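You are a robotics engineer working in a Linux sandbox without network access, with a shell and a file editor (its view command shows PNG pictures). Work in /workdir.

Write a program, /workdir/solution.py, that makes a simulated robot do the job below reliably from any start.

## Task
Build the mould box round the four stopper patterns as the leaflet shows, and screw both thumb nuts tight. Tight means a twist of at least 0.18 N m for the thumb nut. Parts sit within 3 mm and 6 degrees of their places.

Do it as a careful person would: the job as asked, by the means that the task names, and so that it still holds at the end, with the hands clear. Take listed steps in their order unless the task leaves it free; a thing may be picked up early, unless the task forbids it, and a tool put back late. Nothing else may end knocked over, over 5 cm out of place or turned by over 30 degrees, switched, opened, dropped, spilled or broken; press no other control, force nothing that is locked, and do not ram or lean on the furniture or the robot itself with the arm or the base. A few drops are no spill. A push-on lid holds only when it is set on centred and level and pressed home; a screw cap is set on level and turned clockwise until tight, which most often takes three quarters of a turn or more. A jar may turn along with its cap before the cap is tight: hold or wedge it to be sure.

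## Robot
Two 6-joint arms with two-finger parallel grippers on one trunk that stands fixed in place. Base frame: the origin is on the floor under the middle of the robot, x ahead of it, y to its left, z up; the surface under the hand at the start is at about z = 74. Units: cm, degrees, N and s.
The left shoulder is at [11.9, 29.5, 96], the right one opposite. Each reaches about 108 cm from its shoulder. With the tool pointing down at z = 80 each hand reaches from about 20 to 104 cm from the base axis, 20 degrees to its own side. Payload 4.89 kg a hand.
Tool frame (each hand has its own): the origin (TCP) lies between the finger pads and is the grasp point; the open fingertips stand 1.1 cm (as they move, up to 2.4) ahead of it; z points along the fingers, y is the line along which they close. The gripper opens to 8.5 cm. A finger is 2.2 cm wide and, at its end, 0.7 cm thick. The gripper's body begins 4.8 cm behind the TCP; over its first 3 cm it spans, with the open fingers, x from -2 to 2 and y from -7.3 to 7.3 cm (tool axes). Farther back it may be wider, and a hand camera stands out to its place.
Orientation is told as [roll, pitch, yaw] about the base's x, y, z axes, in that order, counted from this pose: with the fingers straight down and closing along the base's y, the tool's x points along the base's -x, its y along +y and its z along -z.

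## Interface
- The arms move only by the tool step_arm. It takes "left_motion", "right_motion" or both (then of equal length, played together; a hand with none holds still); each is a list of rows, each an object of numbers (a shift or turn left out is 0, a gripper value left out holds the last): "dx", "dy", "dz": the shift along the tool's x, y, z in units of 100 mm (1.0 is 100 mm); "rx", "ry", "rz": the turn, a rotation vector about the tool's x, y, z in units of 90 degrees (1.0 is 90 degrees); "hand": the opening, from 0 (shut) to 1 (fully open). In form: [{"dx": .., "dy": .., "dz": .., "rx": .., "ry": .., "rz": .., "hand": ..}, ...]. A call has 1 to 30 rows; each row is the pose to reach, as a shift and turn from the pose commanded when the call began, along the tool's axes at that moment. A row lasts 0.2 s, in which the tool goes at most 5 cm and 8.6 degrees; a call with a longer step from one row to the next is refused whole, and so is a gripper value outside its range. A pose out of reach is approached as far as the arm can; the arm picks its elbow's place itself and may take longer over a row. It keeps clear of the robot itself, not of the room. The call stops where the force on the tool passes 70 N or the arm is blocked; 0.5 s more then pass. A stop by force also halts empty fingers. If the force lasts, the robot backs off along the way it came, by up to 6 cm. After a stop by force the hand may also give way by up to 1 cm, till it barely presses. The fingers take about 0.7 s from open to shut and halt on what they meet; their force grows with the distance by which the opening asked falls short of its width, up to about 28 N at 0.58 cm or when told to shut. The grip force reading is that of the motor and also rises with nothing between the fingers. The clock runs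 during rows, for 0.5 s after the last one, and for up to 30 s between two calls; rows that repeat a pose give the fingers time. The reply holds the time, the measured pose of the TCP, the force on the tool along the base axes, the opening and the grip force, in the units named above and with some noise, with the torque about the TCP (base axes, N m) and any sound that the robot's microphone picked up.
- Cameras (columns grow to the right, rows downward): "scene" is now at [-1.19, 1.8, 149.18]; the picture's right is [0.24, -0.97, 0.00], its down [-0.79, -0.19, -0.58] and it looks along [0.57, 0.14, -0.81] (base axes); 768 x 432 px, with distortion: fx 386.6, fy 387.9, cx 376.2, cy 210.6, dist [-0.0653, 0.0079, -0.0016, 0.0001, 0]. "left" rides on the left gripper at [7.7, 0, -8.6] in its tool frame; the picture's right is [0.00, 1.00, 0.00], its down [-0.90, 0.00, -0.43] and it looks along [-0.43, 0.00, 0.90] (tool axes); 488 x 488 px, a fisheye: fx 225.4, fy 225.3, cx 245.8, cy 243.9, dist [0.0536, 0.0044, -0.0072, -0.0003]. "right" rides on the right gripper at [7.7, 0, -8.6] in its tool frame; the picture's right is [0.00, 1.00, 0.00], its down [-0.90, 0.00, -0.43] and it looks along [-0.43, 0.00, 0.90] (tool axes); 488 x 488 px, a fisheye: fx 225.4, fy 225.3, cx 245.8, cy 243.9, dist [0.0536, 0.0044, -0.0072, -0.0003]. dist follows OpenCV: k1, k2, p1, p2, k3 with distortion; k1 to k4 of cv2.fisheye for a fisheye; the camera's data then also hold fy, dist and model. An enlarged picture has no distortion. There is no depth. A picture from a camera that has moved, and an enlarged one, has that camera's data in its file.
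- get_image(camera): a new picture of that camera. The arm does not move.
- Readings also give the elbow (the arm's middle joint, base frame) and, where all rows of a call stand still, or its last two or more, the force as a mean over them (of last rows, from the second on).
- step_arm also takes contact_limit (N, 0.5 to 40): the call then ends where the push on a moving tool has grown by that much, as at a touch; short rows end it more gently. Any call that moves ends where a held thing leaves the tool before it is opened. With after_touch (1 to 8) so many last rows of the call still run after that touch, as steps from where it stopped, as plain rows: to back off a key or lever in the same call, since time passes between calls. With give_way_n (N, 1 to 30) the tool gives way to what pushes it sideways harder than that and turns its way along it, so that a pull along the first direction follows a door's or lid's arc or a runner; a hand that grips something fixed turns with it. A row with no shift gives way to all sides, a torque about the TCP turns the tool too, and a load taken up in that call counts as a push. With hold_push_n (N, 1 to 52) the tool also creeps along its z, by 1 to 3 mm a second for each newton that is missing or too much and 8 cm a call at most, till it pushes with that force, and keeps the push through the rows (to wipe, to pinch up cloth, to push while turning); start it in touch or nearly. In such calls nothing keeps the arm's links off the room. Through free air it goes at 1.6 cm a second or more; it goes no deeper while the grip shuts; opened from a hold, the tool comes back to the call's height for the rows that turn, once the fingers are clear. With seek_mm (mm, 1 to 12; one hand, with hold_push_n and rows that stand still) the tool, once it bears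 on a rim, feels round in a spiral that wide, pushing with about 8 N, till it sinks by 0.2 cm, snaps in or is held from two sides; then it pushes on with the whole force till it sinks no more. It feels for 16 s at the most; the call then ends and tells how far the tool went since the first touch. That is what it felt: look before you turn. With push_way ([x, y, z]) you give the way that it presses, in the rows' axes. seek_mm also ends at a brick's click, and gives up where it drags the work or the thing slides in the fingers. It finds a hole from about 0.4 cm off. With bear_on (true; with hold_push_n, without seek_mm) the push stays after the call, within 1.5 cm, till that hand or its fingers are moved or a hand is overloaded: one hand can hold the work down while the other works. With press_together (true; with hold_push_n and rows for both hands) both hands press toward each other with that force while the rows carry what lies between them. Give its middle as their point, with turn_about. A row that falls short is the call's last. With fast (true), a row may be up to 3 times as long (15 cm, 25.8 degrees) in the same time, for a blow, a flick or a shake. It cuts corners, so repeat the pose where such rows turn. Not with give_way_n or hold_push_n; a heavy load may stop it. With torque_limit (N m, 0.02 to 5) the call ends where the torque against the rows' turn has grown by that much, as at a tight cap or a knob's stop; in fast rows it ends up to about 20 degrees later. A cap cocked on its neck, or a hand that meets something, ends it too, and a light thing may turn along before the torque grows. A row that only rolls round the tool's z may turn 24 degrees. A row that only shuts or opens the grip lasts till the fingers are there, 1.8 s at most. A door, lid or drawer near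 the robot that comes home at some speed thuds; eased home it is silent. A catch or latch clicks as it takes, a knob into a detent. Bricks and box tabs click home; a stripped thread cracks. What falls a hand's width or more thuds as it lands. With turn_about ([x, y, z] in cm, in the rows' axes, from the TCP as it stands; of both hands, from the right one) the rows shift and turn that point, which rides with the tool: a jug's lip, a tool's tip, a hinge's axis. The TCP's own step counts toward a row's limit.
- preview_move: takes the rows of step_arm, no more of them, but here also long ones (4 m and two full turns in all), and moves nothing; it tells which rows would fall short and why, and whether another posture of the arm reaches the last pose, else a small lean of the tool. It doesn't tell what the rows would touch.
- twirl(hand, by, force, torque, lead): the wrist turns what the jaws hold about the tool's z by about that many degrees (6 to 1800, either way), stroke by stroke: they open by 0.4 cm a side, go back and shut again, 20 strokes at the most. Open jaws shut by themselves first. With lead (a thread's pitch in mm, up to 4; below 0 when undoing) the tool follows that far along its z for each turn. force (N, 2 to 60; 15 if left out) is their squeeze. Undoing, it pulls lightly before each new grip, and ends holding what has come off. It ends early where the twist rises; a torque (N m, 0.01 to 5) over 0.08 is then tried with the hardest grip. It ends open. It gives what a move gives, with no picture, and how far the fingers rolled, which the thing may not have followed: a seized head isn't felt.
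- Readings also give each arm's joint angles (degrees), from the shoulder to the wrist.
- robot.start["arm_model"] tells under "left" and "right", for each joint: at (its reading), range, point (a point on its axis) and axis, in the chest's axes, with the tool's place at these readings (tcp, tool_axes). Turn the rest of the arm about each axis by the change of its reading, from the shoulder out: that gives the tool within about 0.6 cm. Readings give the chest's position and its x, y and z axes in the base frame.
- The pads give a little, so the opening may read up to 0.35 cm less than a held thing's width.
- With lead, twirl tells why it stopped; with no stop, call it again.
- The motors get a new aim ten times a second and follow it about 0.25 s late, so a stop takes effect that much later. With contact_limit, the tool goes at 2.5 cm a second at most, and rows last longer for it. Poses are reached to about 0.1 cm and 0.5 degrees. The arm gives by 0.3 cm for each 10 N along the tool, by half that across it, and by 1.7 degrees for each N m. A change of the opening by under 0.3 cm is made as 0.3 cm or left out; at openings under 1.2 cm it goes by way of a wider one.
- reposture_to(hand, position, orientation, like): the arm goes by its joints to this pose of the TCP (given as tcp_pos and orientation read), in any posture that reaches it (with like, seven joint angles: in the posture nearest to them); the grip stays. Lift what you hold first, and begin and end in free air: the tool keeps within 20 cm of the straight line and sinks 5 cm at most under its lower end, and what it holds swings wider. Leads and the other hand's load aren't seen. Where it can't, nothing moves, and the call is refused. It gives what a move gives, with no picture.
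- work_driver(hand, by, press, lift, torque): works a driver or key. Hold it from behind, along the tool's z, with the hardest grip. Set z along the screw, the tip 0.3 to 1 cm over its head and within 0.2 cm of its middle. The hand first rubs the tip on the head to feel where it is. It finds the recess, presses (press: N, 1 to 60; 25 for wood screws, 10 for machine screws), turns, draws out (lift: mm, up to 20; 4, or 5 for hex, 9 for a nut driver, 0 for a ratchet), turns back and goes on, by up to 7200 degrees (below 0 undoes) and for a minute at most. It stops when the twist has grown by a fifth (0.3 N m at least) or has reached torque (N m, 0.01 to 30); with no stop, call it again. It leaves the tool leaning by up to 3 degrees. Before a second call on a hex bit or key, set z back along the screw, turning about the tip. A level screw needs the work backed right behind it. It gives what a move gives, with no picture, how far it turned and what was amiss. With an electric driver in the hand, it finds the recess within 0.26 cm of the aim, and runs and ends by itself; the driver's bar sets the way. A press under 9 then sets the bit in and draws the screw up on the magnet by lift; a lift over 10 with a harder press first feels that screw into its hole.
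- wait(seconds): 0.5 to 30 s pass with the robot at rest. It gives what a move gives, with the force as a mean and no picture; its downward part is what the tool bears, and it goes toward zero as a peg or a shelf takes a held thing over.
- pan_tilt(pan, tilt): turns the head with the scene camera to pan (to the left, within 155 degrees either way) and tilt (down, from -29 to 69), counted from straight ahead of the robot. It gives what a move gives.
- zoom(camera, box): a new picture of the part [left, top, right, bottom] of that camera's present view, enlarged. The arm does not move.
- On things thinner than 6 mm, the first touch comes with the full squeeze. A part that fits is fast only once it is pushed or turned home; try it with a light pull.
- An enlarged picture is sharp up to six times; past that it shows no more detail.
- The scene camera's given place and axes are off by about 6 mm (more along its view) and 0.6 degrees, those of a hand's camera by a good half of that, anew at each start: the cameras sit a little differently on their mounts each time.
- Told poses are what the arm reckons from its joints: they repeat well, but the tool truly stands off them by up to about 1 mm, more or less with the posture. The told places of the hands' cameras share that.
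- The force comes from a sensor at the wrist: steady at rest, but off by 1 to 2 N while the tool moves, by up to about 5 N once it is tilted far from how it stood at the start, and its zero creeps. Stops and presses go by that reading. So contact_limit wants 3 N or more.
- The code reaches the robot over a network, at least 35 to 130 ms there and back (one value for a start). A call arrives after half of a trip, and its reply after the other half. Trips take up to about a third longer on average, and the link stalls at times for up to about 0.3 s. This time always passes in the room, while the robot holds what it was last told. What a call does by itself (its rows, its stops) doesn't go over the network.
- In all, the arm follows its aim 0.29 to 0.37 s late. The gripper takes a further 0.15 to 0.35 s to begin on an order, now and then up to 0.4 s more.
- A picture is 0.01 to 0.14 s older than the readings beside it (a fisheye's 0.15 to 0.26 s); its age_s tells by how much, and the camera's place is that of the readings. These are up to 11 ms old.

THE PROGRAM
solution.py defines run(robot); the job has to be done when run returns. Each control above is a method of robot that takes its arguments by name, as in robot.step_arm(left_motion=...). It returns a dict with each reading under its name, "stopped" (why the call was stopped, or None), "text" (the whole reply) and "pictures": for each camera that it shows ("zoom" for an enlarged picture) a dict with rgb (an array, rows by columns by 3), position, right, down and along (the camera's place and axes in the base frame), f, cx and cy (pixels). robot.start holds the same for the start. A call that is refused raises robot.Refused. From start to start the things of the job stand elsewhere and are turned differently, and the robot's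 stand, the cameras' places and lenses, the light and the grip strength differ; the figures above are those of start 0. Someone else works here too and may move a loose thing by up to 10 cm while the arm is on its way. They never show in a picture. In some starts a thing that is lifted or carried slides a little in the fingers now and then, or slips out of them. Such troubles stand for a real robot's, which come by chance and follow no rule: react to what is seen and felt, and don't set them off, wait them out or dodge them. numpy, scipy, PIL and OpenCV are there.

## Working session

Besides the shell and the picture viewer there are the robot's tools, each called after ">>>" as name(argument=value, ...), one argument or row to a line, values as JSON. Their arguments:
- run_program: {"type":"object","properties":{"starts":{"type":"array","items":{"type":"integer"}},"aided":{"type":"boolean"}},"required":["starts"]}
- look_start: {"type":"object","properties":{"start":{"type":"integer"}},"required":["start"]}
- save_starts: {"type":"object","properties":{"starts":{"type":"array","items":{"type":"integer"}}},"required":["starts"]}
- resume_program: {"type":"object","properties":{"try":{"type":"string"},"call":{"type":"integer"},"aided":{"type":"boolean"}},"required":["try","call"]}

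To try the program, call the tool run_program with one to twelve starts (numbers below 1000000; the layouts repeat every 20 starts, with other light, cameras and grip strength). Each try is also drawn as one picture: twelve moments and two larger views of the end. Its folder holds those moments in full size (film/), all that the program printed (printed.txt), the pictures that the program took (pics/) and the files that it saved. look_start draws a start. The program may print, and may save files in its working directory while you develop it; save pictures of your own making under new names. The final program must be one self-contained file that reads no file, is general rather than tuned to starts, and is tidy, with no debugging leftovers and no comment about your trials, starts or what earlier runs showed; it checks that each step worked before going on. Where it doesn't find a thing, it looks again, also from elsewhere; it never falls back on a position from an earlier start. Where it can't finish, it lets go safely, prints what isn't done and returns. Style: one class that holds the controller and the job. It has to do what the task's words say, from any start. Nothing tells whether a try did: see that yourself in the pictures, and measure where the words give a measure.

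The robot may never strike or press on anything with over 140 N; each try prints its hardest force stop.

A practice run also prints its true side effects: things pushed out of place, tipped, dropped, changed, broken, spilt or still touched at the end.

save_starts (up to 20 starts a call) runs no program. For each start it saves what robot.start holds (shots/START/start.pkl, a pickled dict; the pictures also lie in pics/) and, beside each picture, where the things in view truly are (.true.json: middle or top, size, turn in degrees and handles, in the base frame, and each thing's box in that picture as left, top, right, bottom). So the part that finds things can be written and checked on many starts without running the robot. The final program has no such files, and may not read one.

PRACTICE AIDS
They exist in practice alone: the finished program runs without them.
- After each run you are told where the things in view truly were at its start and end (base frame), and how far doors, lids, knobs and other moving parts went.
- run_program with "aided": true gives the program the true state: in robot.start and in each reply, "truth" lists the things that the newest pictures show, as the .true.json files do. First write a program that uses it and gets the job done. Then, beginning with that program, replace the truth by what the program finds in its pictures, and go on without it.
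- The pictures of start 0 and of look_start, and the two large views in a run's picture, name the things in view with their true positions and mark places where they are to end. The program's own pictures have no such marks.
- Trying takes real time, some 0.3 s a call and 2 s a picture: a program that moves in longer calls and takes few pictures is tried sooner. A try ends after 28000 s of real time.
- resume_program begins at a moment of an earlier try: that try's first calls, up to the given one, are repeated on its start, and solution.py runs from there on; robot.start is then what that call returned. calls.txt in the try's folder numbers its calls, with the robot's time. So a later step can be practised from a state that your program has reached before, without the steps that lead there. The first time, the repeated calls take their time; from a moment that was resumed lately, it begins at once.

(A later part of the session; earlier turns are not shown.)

>>> run_program(
  starts=[2000,2001,2002,2003,2004,2005,2006,2007,2008,2009,2010,2011],
)

```text
start 2000: the program ran to its end; ended at 1382 s after 607 calls; force stops 0; side effects: none; picture: runs/019_start2000/film.png
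truly, at the start (base frame, cm): mould box base middle [51.1, 14.5, 78.8], turned -59.0 degrees; ball stopper pattern middle [77.2, -24.7, 76.2], turned 127.0 degrees; faceted stopper pattern middle [35.1, -18.2, 76.2], turned -7.0 degrees; pointed stopper pattern middle [35.0, 1.4, 76.5], turned 45.0 degrees; drum stopper pattern middle [64.5, 33.5, 76.0], turned -28.0 degrees; locating dome middle [59.2, -16.6, 74.9], turned -88.0 degrees; locating dome middle [66.5, 4.7, 74.9], turned 164.0 degrees; locating dome middle [65.7, -5.9, 74.9], turned 92.0 degrees; locating dome middle [63.6, -19.4, 74.9], turned -20.0 degrees; corner post middle [69.5, 58.6, 77.5], turned 11.0 degrees; corner post middle [93.3, 48.5, 77.5], turned 37.0 degrees; corner post middle [67.9, -1.9, 77.5], turned -134.0 degrees; corner post middle [64.8, 46.2, 77.5], turned 126.0 degrees; long wall middle [50.2, 46.4, 77.5], turned -90.0 degrees; long wall middle [54.6, 46.4, 77.5], turned -90.0 degrees; short wall middle [59.0, 51.2, 77.5], turned -90.0 degrees
truly, at the end (base frame, cm): mould box base middle [51.1, 14.5, 78.8], turned -59.0 degrees; ball stopper pattern middle [48.6, 18.9, 78.0], turned -112.0 degrees; faceted stopper pattern middle [50.2, 16.0, 78.0], turned 31.0 degrees; pointed stopper pattern middle [52.0, 13.1, 78.3], turned 31.0 degrees; drum stopper pattern middle [53.7, 10.2, 77.8], turned -87.0 degrees; locating dome middle [50.5, 10.2, 76.7], turned -72.0 degrees; locating dome middle [47.0, 16.0, 76.7], turned -135.0 degrees; locating dome middle [51.7, 18.8, 76.7], turned -132.0 degrees; locating dome middle [55.1, 12.9, 76.7], turned -34.0 degrees; corner post middle [43.2, 19.7, 78.3], turned 30.0 degrees; corner post middle [50.4, 24.0, 78.3], turned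 121.0 degrees; corner post middle [51.9, 5.0, 78.3], turned -149.0 degrees; corner post middle [59.1, 9.3, 78.3], turned 31.0 degrees; long wall middle [54.8, 16.6, 78.8], turned 121.0 degrees; long wall middle [47.6, 12.3, 78.8], turned 121.0 degrees; short wall middle [55.5, 7.2, 78.8], turned -149.0 degrees
The mould box is built and both thumb nuts are tight.

start 2001: the program ran to its end; ended at 2103 s after 872 calls; force stops 0; side effects: none; picture: runs/019_start2001/film.png
truly, at the start (base frame, cm): mould box base middle [72.5, 7.9, 78.8], turned -99.0 degrees; ball stopper pattern middle [63.8, -17.0, 76.2], turned -6.0 degrees; faceted stopper pattern middle [76.6, -14.2, 76.2], turned -30.0 degrees; pointed stopper pattern middle [93.9, -19.4, 76.5], turned -101.0 degrees; drum stopper pattern middle [67.3, -9.7, 76.0], turned 86.0 degrees; locating dome middle [69.8, -30.7, 74.9], turned -149.0 degrees; locating dome middle [55.3, -0.1, 74.9], turned -90.0 degrees; locating dome middle [68.5, -22.3, 74.9], turned -168.0 degrees; corner post middle [89.9, 28.0, 77.5], turned -91.0 degrees; corner post middle [86.6, 23.0, 77.5], turned -56.0 degrees; corner post middle [57.3, 16.3, 77.5], turned 52.0 degrees; corner post middle [86.8, 40.9, 77.5], turned 166.0 degrees; long wall middle [64.7, 33.6, 77.5], turned -65.0 degrees; long wall middle [68.7, 35.5, 77.5], turned -65.0 degrees; short wall middle [70.7, 41.7, 77.5], turned -65.0 degrees; short wall middle [74.7, 32.9, 77.5], turned -65.0 degrees
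truly, at the end (base frame, cm): mould box base middle [72.4, 8.0, 78.8], turned -98.0 degrees; ball stopper pattern middle [73.2, 13.1, 78.0], turned -74.0 degrees; faceted stopper pattern middle [72.7, 9.7, 78.0], turned 82.0 degrees; pointed stopper pattern middle [72.2, 6.3, 78.3], turned -39.0 degrees; drum stopper pattern middle [71.7, 2.9, 77.8], turned -135.0 degrees; locating dome middle [74.6, 4.3, 76.7], turned 173.0 degrees; locating dome middle [70.2, 11.8, 76.7], turned -69.0 degrees; locating dome middle [69.2, 5.1, 76.7], turned -177.0 degrees; corner post middle [77.8, 15.8, 78.3], turned -98.0 degrees; corner post middle [75.4, -1.0, 78.3], turned -98.0 degrees; corner post middle [67.0, 0.2, 78.3], turned 81.0 degrees; corner post middle [69.5, 17.0, 78.3], turned 172.0 degrees; long wall middle [76.6, 7.4, 78.8], turned -98.0 degrees; long wall middle [68.3, 8.6, 78.8], turned -98.0 degrees; short wall middle [71.3, -0.4, 78.8], turned -8.0 degrees; short wall middle [73.7, 16.4, 78.8], turned -9.0 degrees
The mould box is built and both thumb nuts are tight.

start 2002: the program ran to its end; ended at 2779 s after 1228 calls; force stops 0; side effects: none; picture: runs/019_start2002/film.png
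truly, at the start (base frame, cm): mould box base middle [58.6, 4.9, 78.8], turned -9.0 degrees; ball stopper pattern middle [86.6, -19.1, 76.2], turned -20.0 degrees; faceted stopper pattern middle [79.3, -14.8, 76.2], turned -47.0 degrees; pointed stopper pattern middle [63.6, -22.7, 76.5], turned 24.0 degrees; drum stopper pattern middle [70.6, -32.3, 76.0], turned -136.0 degrees; locating dome middle [97.6, -24.4, 74.9], turned 124.0 degrees; locating dome middle [95.6, -30.0, 74.9], turned 9.0 degrees; locating dome middle [59.7, -28.4, 74.9], turned 24.0 degrees; locating dome middle [53.5, -31.3, 74.9], turned 95.0 degrees; corner post middle [92.2, 29.6, 77.5], turned -67.0 degrees; corner post middle [97.7, 28.0, 77.5], turned 109.0 degrees; corner post middle [77.7, -4.0, 77.5], turned -116.0 degrees; corner post middle [77.1, 10.4, 77.5], turned -62.0 degrees; long wall middle [56.0, 33.9, 77.5], turned -102.0 degrees; long wall middle [60.3, 33.0, 77.5], turned -102.0 degrees; short wall middle [65.6, 36.8, 77.5], turned -102.0 degrees
truly, at the end (base frame, cm): mould box base middle [58.5, 4.8, 78.8], turned -9.0 degrees; ball stopper pattern middle [53.5, 5.7, 78.0], turned -57.0 degrees; faceted stopper pattern middle [56.8, 5.1, 78.0], turned -54.0 degrees; pointed stopper pattern middle [60.3, 4.5, 78.3], turned 15.0 degrees; drum stopper pattern middle [63.5, 4.0, 77.8], turned -146.0 degrees; locating dome middle [55.6, 8.1, 76.7], turned 156.0 degrees; locating dome middle [62.3, 7.0, 76.7], turned 119.0 degrees; locating dome middle [54.7, 2.8, 76.7], turned 104.0 degrees; locating dome middle [61.5, 1.6, 76.7], turned 176.0 degrees; corner post middle [67.6, 7.6, 78.3], turned -10.0 degrees; corner post middle [50.8, 10.4, 78.3], turned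 170.0 degrees; corner post middle [49.5, 2.1, 78.3], turned 172.0 degrees; corner post middle [66.3, -0.7, 78.3], turned -100.0 degrees; long wall middle [59.3, 9.0, 78.8], turned 171.0 degrees; long wall middle [57.9, 0.7, 78.8], turned 171.0 degrees; short wall middle [50.2, 6.3, 78.8], turned -99.0 degrees
The mould box is built and both thumb nuts are tight.

start 2003: the program ran to its end; ended at 1377 s after 599 calls; force stops 0; side effects: none; picture: runs/019_start2003/film.png
truly, at the start (base frame, cm): mould box base middle [59.6, 10.8, 78.8], turned -90.0 degrees; ball stopper pattern middle [57.9, -31.1, 76.2], turned -151.0 degrees; faceted stopper pattern middle [52.3, -8.0, 76.2], turned -11.0 degrees; pointed stopper pattern middle [37.2, 3.6, 76.5], turned 1.0 degrees; drum stopper pattern middle [45.8, -13.2, 76.0], turned 24.0 degrees; locating dome middle [46.6, 9.6, 74.9], turned -125.0 degrees; locating dome middle [40.5, -13.0, 74.9], turned 2.0 degrees; locating dome middle [40.3, 10.7, 74.9], turned -16.0 degrees; locating dome middle [57.4, -6.2, 74.9], turned -109.0 degrees; corner post middle [43.4, 31.8, 77.5], turned -89.0 degrees; corner post middle [72.9, 24.6, 77.5], turned -25.0 degrees; corner post middle [39.2, 19.6, 77.5], turned -39.0 degrees; corner post middle [84.8, 46.9, 77.5], turned -104.0 degrees; long wall middle [55.1, 41.3, 77.5], turned -86.0 degrees; long wall middle [59.5, 41.6, 77.5], turned -86.0 degrees; short wall middle [63.6, 46.7, 77.5], turned -86.0 degrees
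truly, at the end (base frame, cm): mould box base middle [59.5, 10.8, 78.8], turned -90.0 degrees; ball stopper pattern middle [59.5, 15.9, 78.0], turned -76.0 degrees; faceted stopper pattern middle [59.5, 12.5, 78.0], turned -90.0 degrees; pointed stopper pattern middle [59.5, 9.0, 78.3], turned -58.0 degrees; drum stopper pattern middle [59.6, 5.7, 77.8], turned 99.0 degrees; locating dome middle [56.8, 7.3, 76.7], turned -94.0 degrees; locating dome middle [62.2, 14.2, 76.7], turned 48.0 degrees; locating dome middle [56.8, 14.1, 76.7], turned 14.0 degrees; locating dome middle [62.2, 7.3, 76.7], turned -48.0 degrees; corner post middle [63.7, 19.3, 78.3], turned -90.0 degrees; corner post middle [55.3, 19.2, 78.3], turned 0.0 degrees; corner post middle [63.8, 2.3, 78.3], turned 0.0 degrees; corner post middle [55.4, 2.3, 78.3], turned -90.0 degrees; long wall middle [63.7, 10.7, 78.8], turned 90.0 degrees; long wall middle [55.4, 10.7, 78.8], turned 90.0 degrees; short wall middle [59.7, 2.3, 78.8], turned -180.0 degrees
The mould box is built and both thumb nuts are tight.

start 2004: the program ran to its end; ended at 1416 s after 606 calls; force stops 0; side effects: none; picture: runs/019_start2004/film.png
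truly, at the start (base frame, cm): mould box base middle [67.0, 14.5, 78.8], turned -90.0 degrees; ball stopper pattern middle [63.4, -26.0, 76.2], turned 3.0 degrees; faceted stopper pattern middle [50.9, 17.7, 76.2], turned -168.0 degrees; pointed stopper pattern middle [59.7, -1.6, 76.5], turned -158.0 degrees; drum stopper pattern middle [80.5, -9.0, 76.0], turned 69.0 degrees; locating dome middle [81.4, -1.2, 74.9], turned 103.0 degrees; locating dome middle [68.2, -16.9, 74.9], turned 20.0 degrees; locating dome middle [74.8, -1.8, 74.9], turned 72.0 degrees; locating dome middle [87.5, -17.5, 74.9], turned -84.0 degrees; corner post middle [95.9, 45.8, 77.5], turned -136.0 degrees; corner post middle [51.4, 33.3, 77.5], turned 70.0 degrees; corner post middle [76.4, 5.8, 77.5], turned -178.0 degrees; corner post middle [86.7, 41.8, 77.5], turned 158.0 degrees; long wall middle [68.0, 40.4, 77.5], turned -78.0 degrees; long wall middle [72.3, 41.3, 77.5], turned -78.0 degrees; short wall middle [75.6, 46.9, 77.5], turned -78.0 degrees
truly, at the end (base frame, cm): mould box base middle [66.9, 14.5, 78.8], turned -90.0 degrees; ball stopper pattern middle [66.9, 19.6, 78.0], turned 92.0 degrees; faceted stopper pattern middle [66.9, 16.3, 78.0], turned -179.0 degrees; pointed stopper pattern middle [66.9, 12.9, 78.3], turned -158.0 degrees; drum stopper pattern middle [66.9, 9.4, 77.8], turned 129.0 degrees; locating dome middle [69.6, 18.0, 76.7], turned -167.0 degrees; locating dome middle [64.2, 11.2, 76.7], turned 4.0 degrees; locating dome middle [64.2, 17.9, 76.7], turned 148.0 degrees; locating dome middle [69.6, 11.1, 76.7], turned -84.0 degrees; corner post middle [71.1, 23.0, 78.3], turned -180.0 degrees; corner post middle [62.7, 6.0, 78.3], turned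 91.0 degrees; corner post middle [62.7, 23.0, 78.3], turned 179.0 degrees; corner post middle [71.1, 6.1, 78.3], turned 88.0 degrees; long wall middle [71.2, 14.6, 78.8], turned -90.0 degrees; long wall middle [62.7, 14.4, 78.8], turned -90.0 degrees; short wall middle [66.9, 23.0, 78.8], turned -180.0 degrees
The mould box is built and both thumb nuts are tight.

start 2005: the program ran to its end; ended at 1346 s after 623 calls; force stops 0; side effects: none; picture: runs/019_start2005/film.png
truly, at the start (base frame, cm): mould box base middle [60.5, 3.6, 78.8], turned 154.0 degrees; ball stopper pattern middle [85.2, -26.9, 76.2], turned -108.0 degrees; faceted stopper pattern middle [65.4, -23.6, 76.2], turned 83.0 degrees; pointed stopper pattern middle [57.0, -33.4, 76.5], turned 106.0 degrees; drum stopper pattern middle [65.9, -17.3, 76.0], turned -128.0 degrees; locating dome middle [71.1, -14.3, 74.9], turned -161.0 degrees; locating dome middle [98.4, -32.4, 74.9], turned -142.0 degrees; locating dome middle [82.0, -14.4, 74.9], turned 86.0 degrees; locating dome middle [72.1, -33.6, 74.9], turned 105.0 degrees; corner post middle [82.3, 14.9, 77.5], turned -164.0 degrees; corner post middle [57.0, 19.4, 77.5], turned 37.0 degrees; corner post middle [81.7, 41.3, 77.5], turned -19.0 degrees; corner post middle [78.9, -2.7, 77.5], turned 101.0 degrees; long wall middle [68.8, 27.0, 77.5], turned -90.0 degrees; long wall middle [73.2, 27.0, 77.5], turned -90.0 degrees; short wall middle [77.6, 31.8, 77.5], turned -90.0 degrees
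truly, at the end (base frame, cm): mould box base middle [60.4, 3.6, 78.8], turned 154.0 degrees; ball stopper pattern middle [64.9, 1.3, 78.0], turned 136.0 degrees; faceted stopper pattern middle [61.9, 2.8, 78.0], turned 19.0 degrees; pointed stopper pattern middle [58.8, 4.3, 78.3], turned 80.0 degrees; drum stopper pattern middle [55.8, 5.8, 77.8], turned -170.0 degrees; locating dome middle [56.2, 2.6, 76.7], turned -113.0 degrees; locating dome middle [62.2, -0.4, 76.7], turned 168.0 degrees; corner post middle [69.9, 3.6, 78.3], turned -116.0 degrees; corner post middle [66.2, -4.0, 78.3], turned 65.0 degrees; corner post middle [54.7, 11.1, 78.3], turned -116.0 degrees; corner post middle [50.9, 3.6, 78.3], turned 154.0 degrees; long wall middle [62.3, 7.3, 78.8], turned -26.0 degrees; long wall middle [58.6, -0.3, 78.8], turned -26.0 degrees; short wall middle [52.8, 7.4, 78.8], turned -116.0 degrees; short wall middle [68.1, -0.2, 78.8], turned 64.0 degrees; clamp bar middle [60.4, 3.6, 82.3], turned -26.0 degrees
The mould box is built and both thumb nuts are tight.

start 2006: the program ran to its end; ended at 1315 s after 590 calls; force stops 0; side effects: none; picture: runs/019_start2006/film.png
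truly, at the start (base frame, cm): mould box base middle [55.0, 17.5, 78.8], turned -156.0 degrees; ball stopper pattern middle [52.0, 1.1, 76.2], turned 147.0 degrees; faceted stopper pattern middle [49.6, -24.5, 76.2], turned -103.0 degrees; pointed stopper pattern middle [65.9, 1.9, 76.5], turned 22.0 degrees; drum stopper pattern middle [59.7, -18.6, 76.0], turned 64.0 degrees; locating dome middle [57.3, -14.3, 74.9], turned -118.0 degrees; locating dome middle [56.3, -26.2, 74.9], turned 165.0 degrees; locating dome middle [82.9, -16.0, 74.9], turned 150.0 degrees; locating dome middle [84.1, -12.2, 74.9], turned -138.0 degrees; corner post middle [50.2, 40.1, 77.5], turned -76.0 degrees; corner post middle [78.4, 41.8, 77.5], turned -174.0 degrees; corner post middle [85.8, 47.6, 77.5], turned -12.0 degrees; corner post middle [35.5, 22.6, 77.5], turned -45.0 degrees; long wall middle [57.8, 43.4, 77.5], turned -93.0 degrees; long wall middle [62.2, 43.2, 77.5], turned -93.0 degrees; short wall middle [66.8, 47.8, 77.5], turned -93.0 degrees
truly, at the end (base frame, cm): mould box base middle [55.0, 17.6, 78.8], turned -156.0 degrees; ball stopper pattern middle [59.6, 19.6, 78.0], turned -158.0 degrees; faceted stopper pattern middle [56.5, 18.3, 78.0], turned -66.0 degrees; pointed stopper pattern middle [53.4, 16.9, 78.3], turned 76.0 degrees; drum stopper pattern middle [50.3, 15.5, 77.8], turned 132.0 degrees; locating dome middle [56.9, 21.5, 76.7], turned -138.0 degrees; locating dome middle [50.8, 18.6, 76.7], turned -81.0 degrees; locating dome middle [53.0, 13.7, 76.7], turned -141.0 degrees; locating dome middle [59.2, 16.5, 76.7], turned -38.0 degrees; corner post middle [61.0, 24.9, 78.3], turned -66.0 degrees; corner post middle [45.5, 17.9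, 78.3], turned -156.0 degrees; corner post middle [48.9, 10.3, 78.3], turned -156.0 degrees; corner post middle [64.4, 17.2, 78.3], turned 24.0 degrees; long wall middle [56.7, 13.7, 78.8], turned -156.0 degrees; long wall middle [53.3, 21.4, 78.8], turned -156.0 degrees; short wall middle [47.3, 14.0, 78.8], turned 114.0 degrees
The mould box is built and both thumb nuts are tight.

start 2007: the program ran to its end; ended at 1494 s after 617 calls; force stops 0; side effects: none; picture: runs/019_start2007/film.png
truly, at the start (base frame, cm): mould box base middle [52.3, 5.5, 78.8], turned 89.0 degrees; ball stopper pattern middle [66.0, -39.5, 76.2], turned -157.0 degrees; faceted stopper pattern middle [58.5, -19.2, 76.2], turned -129.0 degrees; pointed stopper pattern middle [79.3, -17.2, 76.5], turned -59.0 degrees; drum stopper pattern middle [61.3, -31.3, 76.0], turned 156.0 degrees; locating dome middle [80.4, -29.3, 74.9], turned 141.0 degrees; locating dome middle [43.3, -31.2, 74.9], turned -139.0 degrees; locating dome middle [42.2, -0.5, 74.9], turned -54.0 degrees; locating dome middle [77.5, -10.6, 74.9], turned 103.0 degrees; corner post middle [44.7, 28.9, 77.5], turned -87.0 degrees; corner post middle [63.0, 14.7, 77.5], turned 6.0 degrees; corner post middle [63.2, 49.9, 77.5], turned 71.0 degrees; corner post middle [89.9, 30.2, 77.5], turned 26.0 degrees; long wall middle [58.1, 31.7, 77.5], turned -88.0 degrees; long wall middle [62.5, 31.8, 77.5], turned -88.0 degrees; short wall middle [66.7, 36.8, 77.5], turned -88.0 degrees
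truly, at the end (base frame, cm): mould box base middle [52.2, 5.5, 78.8], turned 89.0 degrees; ball stopper pattern middle [52.1, 0.3, 78.0], turned -68.0 degrees; faceted stopper pattern middle [52.2, 3.7, 78.0], turned -46.0 degrees; pointed stopper pattern middle [52.3, 7.1, 78.3], turned 16.0 degrees; drum stopper pattern middle [52.4, 10.6, 77.8], turned -109.0 degrees; locating dome middle [54.8, 2.0, 76.7], turned 140.0 degrees; locating dome middle [54.9, 8.8, 76.7], turned -140.0 degrees; locating dome middle [49.6, 8.9, 76.7], turned -56.0 degrees; locating dome middle [49.4, 2.1, 76.7], turned 87.0 degrees; corner post middle [48.2, 14.0, 78.3], turned -91.0 degrees; corner post middle [47.9, -2.9, 78.3], turned -1.0 degrees; corner post middle [56.3, -3.1, 78.3], turned 89.0 degrees; corner post middle [56.6, 13.9, 78.3], turned 89.0 degrees; long wall middle [56.4, 5.4, 78.8], turned 89.0 degrees; long wall middle [48.1, 5.5, 78.8], turned 89.0 degrees; short wall middle [52.1, -3.0, 78.8], turned 179.0 degrees
The mould box is built and both thumb nuts are tight.

start 2008: the program ran to its end; ended at 1324 s after 588 calls; force stops 0; side effects: none; picture: runs/019_start2008/film.png
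truly, at the start (base frame, cm): mould box base middle [54.1, -5.3, 78.8], turned -157.0 degrees; ball stopper pattern middle [80.4, -36.6, 76.2], turned 166.0 degrees; faceted stopper pattern middle [53.5, -44.7, 76.2], turned 13.0 degrees; pointed stopper pattern middle [44.3, -32.6, 76.5], turned -47.0 degrees; drum stopper pattern middle [48.9, -27.0, 76.0], turned 152.0 degrees; locating dome middle [81.8, -29.4, 74.9], turned -55.0 degrees; locating dome middle [53.2, -28.8, 74.9], turned -169.0 degrees; locating dome middle [59.5, -27.8, 74.9], turned 2.0 degrees; locating dome middle [71.5, -6.5, 74.9], turned 88.0 degrees; corner post middle [73.4, 44.4, 77.5], turned -53.0 degrees; corner post middle [69.3, 26.0, 77.5], turned 155.0 degrees; corner post middle [74.3, 37.6, 77.5], turned 121.0 degrees; corner post middle [69.6, 17.3, 77.5], turned 170.0 degrees; long wall middle [49.9, 24.0, 77.5], turned -68.0 degrees; long wall middle [54.0, 25.7, 77.5], turned -68.0 degrees; short wall middle [56.2, 31.8, 77.5], turned -68.0 degrees
truly, at the end (base frame, cm): mould box base middle [54.0, -5.3, 78.8], turned -157.0 degrees; ball stopper pattern middle [58.7, -3.3, 78.0], turned -157.0 degrees; faceted stopper pattern middle [55.6, -4.7, 78.0], turned 68.0 degrees; pointed stopper pattern middle [52.5, -6.0, 78.3], turned -24.0 degrees; drum stopper pattern middle [49.3, -7.3, 77.8], turned 175.0 degrees; locating dome middle [52.0, -9.1, 76.7], turned -152.0 degrees; locating dome middle [56.1, -1.6, 76.7], turned -56.0 degrees; locating dome middle [58.2, -6.4, 76.7], turned -126.0 degrees; locating dome middle [49.9, -4.2, 76.7], turned -158.0 degrees; corner post middle [47.8, -12.5, 78.3], turned -66.0 degrees; corner post middle [60.2, 1.8,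 78.3], turned 112.0 degrees; corner post middle [63.5, -5.9, 78.3], turned 23.0 degrees; corner post middle [44.6, -4.8, 78.3], turned 112.0 degrees; long wall middle [52.4, -1.4, 78.8], turned 23.0 degrees; long wall middle [55.7, -9.2, 78.8], turned 22.0 degrees; short wall middle [61.9, -2.1, 78.8], turned -67.0 degrees
The mould box is built and both thumb nuts are tight.

start 2009: the program ran to its end; ended at 1600 s after 689 calls; force stops 0; side effects: none; picture: runs/019_start2009/film.png
truly, at the start (base frame, cm): mould box base middle [56.0, 17.3, 78.8], turned 4.0 degrees; ball stopper pattern middle [58.4, -12.0, 76.2], turned 108.0 degrees; faceted stopper pattern middle [81.6, 15.4, 76.2], turned -3.0 degrees; pointed stopper pattern middle [70.6, 5.9, 76.5], turned -32.0 degrees; drum stopper pattern middle [58.1, -0.7, 76.0], turned -24.0 degrees; locating dome middle [75.5, -30.0, 74.9], turned -23.0 degrees; locating dome middle [54.3, -17.9, 74.9], turned -126.0 degrees; locating dome middle [76.4, 7.9, 74.9], turned 150.0 degrees; locating dome middle [75.8, -19.5, 74.9], turned -55.0 degrees; corner post middle [107.3, 43.8, 77.5], turned 159.0 degrees; corner post middle [100.3, 38.8, 77.5], turned 132.0 degrees; corner post middle [87.6, 44.3, 77.5], turned -119.0 degrees; corner post middle [72.4, 51.0, 77.5], turned -147.0 degrees; long wall middle [67.6, 37.1, 77.5], turned -91.0 degrees; long wall middle [72.0, 37.0, 77.5], turned -91.0 degrees; short wall middle [76.5, 41.7, 77.5], turned -91.0 degrees
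truly, at the end (base frame, cm): mould box base middle [55.9, 17.4, 78.8], turned 4.0 degrees; ball stopper pattern middle [50.8, 17.1, 78.0], turned 143.0 degrees; faceted stopper pattern middle [54.2, 17.3, 78.0], turned 49.0 degrees; pointed stopper pattern middle [57.6, 17.5, 78.3], turned -40.0 degrees; drum stopper pattern middle [61.0, 17.8, 77.8], turned 10.0 degrees; locating dome middle [52.7, 14.5, 76.7], turned 71.0 degrees; locating dome middle [52.4, 20.0, 76.7], turned -167.0 degrees; locating dome middle [59.1, 20.4, 76.7], turned 79.0 degrees; locating dome middle [59.5, 14.9, 76.7], turned 38.0 degrees; corner post middle [64.7, 13.8, 78.3], turned -177.0 degrees; corner post middle [47.7, 12.7, 78.3], turned -176.0 degrees; corner post middle [64.2, 22.2, 78.3], turned -88.0 degrees; corner post middle [47.2, 21.1, 78.3], turned -87.0 degrees; long wall middle [56.2, 13.3, 78.8], turned -176.0 degrees; long wall middle [55.7, 21.7, 78.8], turned 4.0 degrees; short wall middle [47.4, 16.9, 78.8], turned 93.0 degrees
The mould box is built and both thumb nuts are tight.

start 2010: the program ran to its end; ended at 1858 s after 681 calls; force stops 0; side effects: none; picture: runs/019_start2010/film.png
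truly, at the start (base frame, cm): mould box base middle [71.1, 1.2, 78.8], turned -87.0 degrees; ball stopper pattern middle [53.8, -31.2, 76.2], turned -79.0 degrees; faceted stopper pattern middle [52.9, -38.4, 76.2], turned 161.0 degrees; pointed stopper pattern middle [67.6, -25.8, 76.5], turned -119.0 degrees; drum stopper pattern middle [81.2, -24.7, 76.0], turned 73.0 degrees; locating dome middle [80.3, -14.4, 74.9], turned 17.0 degrees; locating dome middle [76.7, -19.3, 74.9], turned -136.0 degrees; corner post middle [103.5, 25.8, 77.5], turned -24.0 degrees; corner post middle [91.1, 30.6, 77.5], turned -82.0 degrees; corner post middle [61.3, 35.2, 77.5], turned -121.0 degrees; corner post middle [58.2, -5.3, 77.5], turned 156.0 degrees; long wall middle [71.2, 29.3, 77.5], turned -110.0 degrees; long wall middle [75.4, 27.8, 77.5], turned -110.0 degrees; short wall middle [81.1, 30.9, 77.5], turned -110.0 degrees; short wall middle [77.9, 21.8, 77.5], turned -110.0 degrees; clamp bar middle [86.5, -0.5, 75.7], turned -90.0 degrees
truly, at the end (base frame, cm): mould box base middle [71.1, 1.2, 78.8], turned -87.0 degrees; ball stopper pattern middle [70.8, 6.2, 78.0], turned -45.0 degrees; faceted stopper pattern middle [70.9, 2.9, 78.0], turned 48.0 degrees; pointed stopper pattern middle [71.1, -0.6, 78.3], turned -18.0 degrees; drum stopper pattern middle [71.3, -4.0, 77.8], turned -163.0 degrees; locating dome middle [68.5, -2.4, 76.7], turned -66.0 degrees; locating dome middle [68.1, 4.4, 76.7], turned -133.0 degrees; corner post middle [74.9, 9.8, 78.3], turned 3.0 degrees; corner post middle [75.7, -7.1, 78.3], turned -87.0 degrees; corner post middle [66.5, 9.5, 78.3], turned -87.0 degrees; corner post middle [67.3, -7.5, 78.3], turned 93.0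 degrees; long wall middle [75.3, 1.3, 78.8], turned 93.0 degrees; long wall middle [66.9, 0.9, 78.8], turned 93.0 degrees; short wall middle [71.5, -7.3, 78.8], turned -178.0 degrees; short wall middle [70.7, 9.7, 78.8], turned -178.0 degrees; clamp bar middle [71.0, 1.2, 82.3], turned -87.0 degrees
The mould box is built and both thumb nuts are tight.

start 2011: the program ran to its end; ended at 1343 s after 594 calls; force stops 0; side effects: none; picture: runs/019_start2011/film.png
truly, at the start (base frame, cm): mould box base middle [68.9, 11.0, 78.8], turned -97.0 degrees; ball stopper pattern middle [78.0, -13.5, 76.2], turned -104.0 degrees; faceted stopper pattern middle [50.8, 4.5, 76.2], turned 39.0 degrees; pointed stopper pattern middle [68.8, -8.8, 76.5], turned 42.0 degrees; drum stopper pattern middle [91.2, -25.9, 76.0], turned -173.0 degrees; locating dome middle [67.2, -27.8, 74.9], turned 158.0 degrees; locating dome middle [71.0, -29.1, 74.9], turned -103.0 degrees; locating dome middle [92.0, -21.1, 74.9], turned 1.0 degrees; locating dome middle [67.2, -18.8, 74.9], turned 172.0 degrees; corner post middle [85.3, 46.2, 77.5], turned -117.0 degrees; corner post middle [84.9, 36.3, 77.5], turned 30.0 degrees; corner post middle [52.7, 22.0, 77.5], turned -82.0 degrees; corner post middle [56.0, 31.9, 77.5], turned 109.0 degrees; long wall middle [63.9, 36.2, 77.5], turned -84.0 degrees; long wall middle [68.3, 36.6, 77.5], turned -84.0 degrees; short wall middle [72.2, 41.9, 77.5], turned -84.0 degrees
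truly, at the end (base frame, cm): mould box base middle [68.8, 11.0, 78.8], turned -98.0 degrees; ball stopper pattern middle [69.5, 16.0, 78.0], turned -36.0 degrees; faceted stopper pattern middle [69.0, 12.7, 78.0], turned -8.0 degrees; pointed stopper pattern middle [68.6, 9.2, 78.3], turned 80.0 degrees; drum stopper pattern middle [68.1, 5.9, 77.8], turned -150.0 degrees; locating dome middle [66.5, 14.7, 76.7], turned 150.0 degrees; locating dome middle [65.7, 8.0, 76.7], turned -111.0 degrees; locating dome middle [71.9, 14.0, 76.7], turned 68.0 degrees; locating dome middle [71.0, 7.2, 76.7], turned 149.0 degrees; corner post middle [74.1, 18.8, 78.3], turned -98.0 degrees; corner post middle [71.8, 2.0, 78.3], turned -8.0 degrees; corner post middle [63.6, 3.1, 78.3], turned -97.0 degrees; corner post middle [65.8, 19.9, 78.3], turned 83.0 degrees; long wall middle [64.7, 11.5, 78.8], turned 83.0 degrees; long wall middle [73.0, 10.4, 78.8], turned 82.0 degrees; short wall middle [67.7, 2.6, 78.8], turned 173.0 degrees
The mould box is built and both thumb nuts are tight.
```

```bash
cd /workdir; for d in runs/019*; do echo "$d $(grep END $d/log.txt)"; grep -E "TROUBLE|SLIDE" $d/log.txt | cut -c1-130; done; ls runs/019_start2002 runs/019_start2002/film
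```

```text
runs/019_start2000 END filled 20 calls 607 real 1955.16 sim 1382.40
runs/019_start2001 END filled 20 calls 872 real 2655.51 sim 2103.40
TROUBLE LookupError('the drum pattern slipped out of the fingers')
TROUBLE LookupError('the pointed pattern is not where it was')
SLIDE [0.02,-0.18,0.05,-4.09,0.17,-0.] 0.43 0.93
TROUBLE RuntimeError('the right hand met something')
TROUBLE LookupError('the drum pattern slipped out of the fingers')
SLIDE [-0.02,-0.02,-0.24,-0.36,-0.25,-0.03] 0.32 0.91
SLIDE [0.01,-0.,0.17,0.08,0.01,-0.] 0.24 0.95
SLIDE [0.02,-0.01,-0.25,-0.14,-0.43,0.08] 0.36 0.88
TROUBLE LookupError('the short wall slipped out of the fingers')
SLIDE [-0.12,-0.02,0.22,-0.01,-1.19,-0.03] 0.41 0.90
TROUBLE LookupError('the short wall is not where it was')
SLIDE [0.04,0.01,-0.01,0.63,0.54,-0.02] 0.75 0.97
runs/019_start2002 END filled 20 calls 1228 real 3767.85 sim 2778.50
TROUBLE LookupError('the ball pattern is not where it was')
TROUBLE LookupError('the locating dome slipped out of the fingers')
SLIDE [0.05,0.02,0.02,0.49,-1.24,0.] 0.48 0.83
SLIDE [-0.2,-0.01,0.1,-0.08,4.86,0.] 0.42 0.86
TROUBLE RuntimeError('the locating dome did not go home')
SLIDE [0.01,-0.,0.22,-0.17,-0.19,0.] 0.04 0.92
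SLIDE [0.04,-0.07,-0.04,0.25,-1.03,-0.] 0.33 0.70
SLIDE [0.06,0.01,-0.08,-0.43,-1.5,0.] 0.58 0.89
SLIDE [0.04,0.01,0.03,0.23,-0.83,0.] 0.64 0.85
TROUBLE RuntimeError('the locating dome did not go home')
SLIDE [0.06,0.,-0.06,0.1,-1.47,-0.] 0.63 0.97
SLIDE [0.02,-0.,0.03,0.08,-0.44,-0.] 0.36 0.82
TROUBLE RuntimeError('the locating dome did not go home')
SLIDE [0.08,0.01,-0.06,0.17,-1.85,0.] 0.50 0.92
SLIDE [0.03,0.,0.05,0.01,-0.59,0.] 0.05 0.98
TROUBLE RuntimeError('the locating dome did not go home')
TROUBLE LookupError('the locating dome slipped out of the fingers')
TROUBLE LookupError('the corner post slipped out of the fingers')
TROUBLE LookupError('the short wall slipped out of the fingers')
runs/019_start2003 END filled 20 calls 599 real 2086.65 sim 1377.30
runs/019_start2004 END filled 20 calls 606 real 2000.12 sim 1416.20
runs/019_start2005 END filled 20 calls 623 real 1919.30 sim 1346.10
SLIDE [-0.02,-0.,0.03,0.18,0.39,0.] 0.73 1.00
SLIDE [-0.04,0.02,0.09,-0.2,1.02,-0.] 0.67 0.98
SLIDE [-0.02,-0.04,0.15,-0.25,-1.13,-0.36] 0.56 1.00
SLIDE [-0.12,-0.02,0.09,0.07,0.7,-0.52] 0.76 0.99
runs/019_start2006 END filled 20 calls 590 real 1946.50 sim 1315.10
SLIDE [-0.03,-0.,0.05,-0.17,0.81,0.] 0.70 0.93
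SLIDE [-0.12,0.02,-0.07,0.2,2.03,-0.01] 0.66 0.87
runs/019_start2007 END filled 20 calls 617 real 2070.74 sim 1494.00
TROUBLE LookupError('the drum pattern is not where it was')
SLIDE [-0.01,-0.01,-0.03,-0.02,-0.65,-0.04] 0.75 1.00
runs/019_start2008 END filled 20 calls 588 real 1937.77 sim 1324.10
SLIDE [-0.03,0.01,0.05,-0.08,0.65,-0.] 0.71 0.97
SLIDE [-0.23,-0.02,-0.09,-0.21,1.29,0.1] 0.71 0.91
runs/019_start2009 END filled 20 calls 689 real 2080.40 sim 1600.30
TROUBLE LookupError('the pointed pattern is not where it was')
SLIDE [-0.03,0.,0.06,0.08,0.77,0.] 0.72 1.00
SLIDE [-0.02,0.,0.04,-0.29,0.6,-0.] 0.71 0.93
SLIDE [0.11,0.01,0.01,0.07,-1.56,0.04] 0.56 0.95
SLIDE [-0.42,-0.06,0.03,-0.69,3.95,-0.18] 0.62 0.86
SLIDE [0.37,-0.04,0.03,0.06,-3.72,-0.58] 0.53 0.89
SLIDE [-0.02,0.04,-0.,-0.02,1.03,0.64] 0.73 0.95
SLIDE [-0.37,-0.01,-0.06,-0.07,3.84,-0.11] 0.63 0.88
SLIDE [0.42,0.01,0.11,0.14,-4.38,-0.03] 0.65 0.91
runs/019_start2010 END filled 20 calls 681 real 2585.46 sim 1858.10
TROUBLE LookupError('the ball pattern is not where it was')
SLIDE [-0.01,0.01,0.,0.01,-0.74,-0.] 0.61 0.90
SLIDE [0.2,-0.,-0.01,-0.04,-3.,-0.03] 0.49 1.00
TROUBLE LookupError('the long wall slipped out of the fingers')
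runs/019_start2011 END filled 20 calls 594 real 1895.38 sim 1342.70
SLIDE [-0.22,0.01,-0.09,0.09,1.09,0.01] 0.65 0.98
runs/019_start2002:
calls.txt
film
film.png
log.txt
ov
pics
printed.txt
raw
solution.py
views.pkl

runs/019_start2002/film:
00_0s.png
01_49s.png
02_116s.png
03_250s.png
04_406s.png
05_626s.png
06_879s.png
07_1084s.png
08_1337s.png
09_1828s.png
10_2258s.png
11_2779s.png
```

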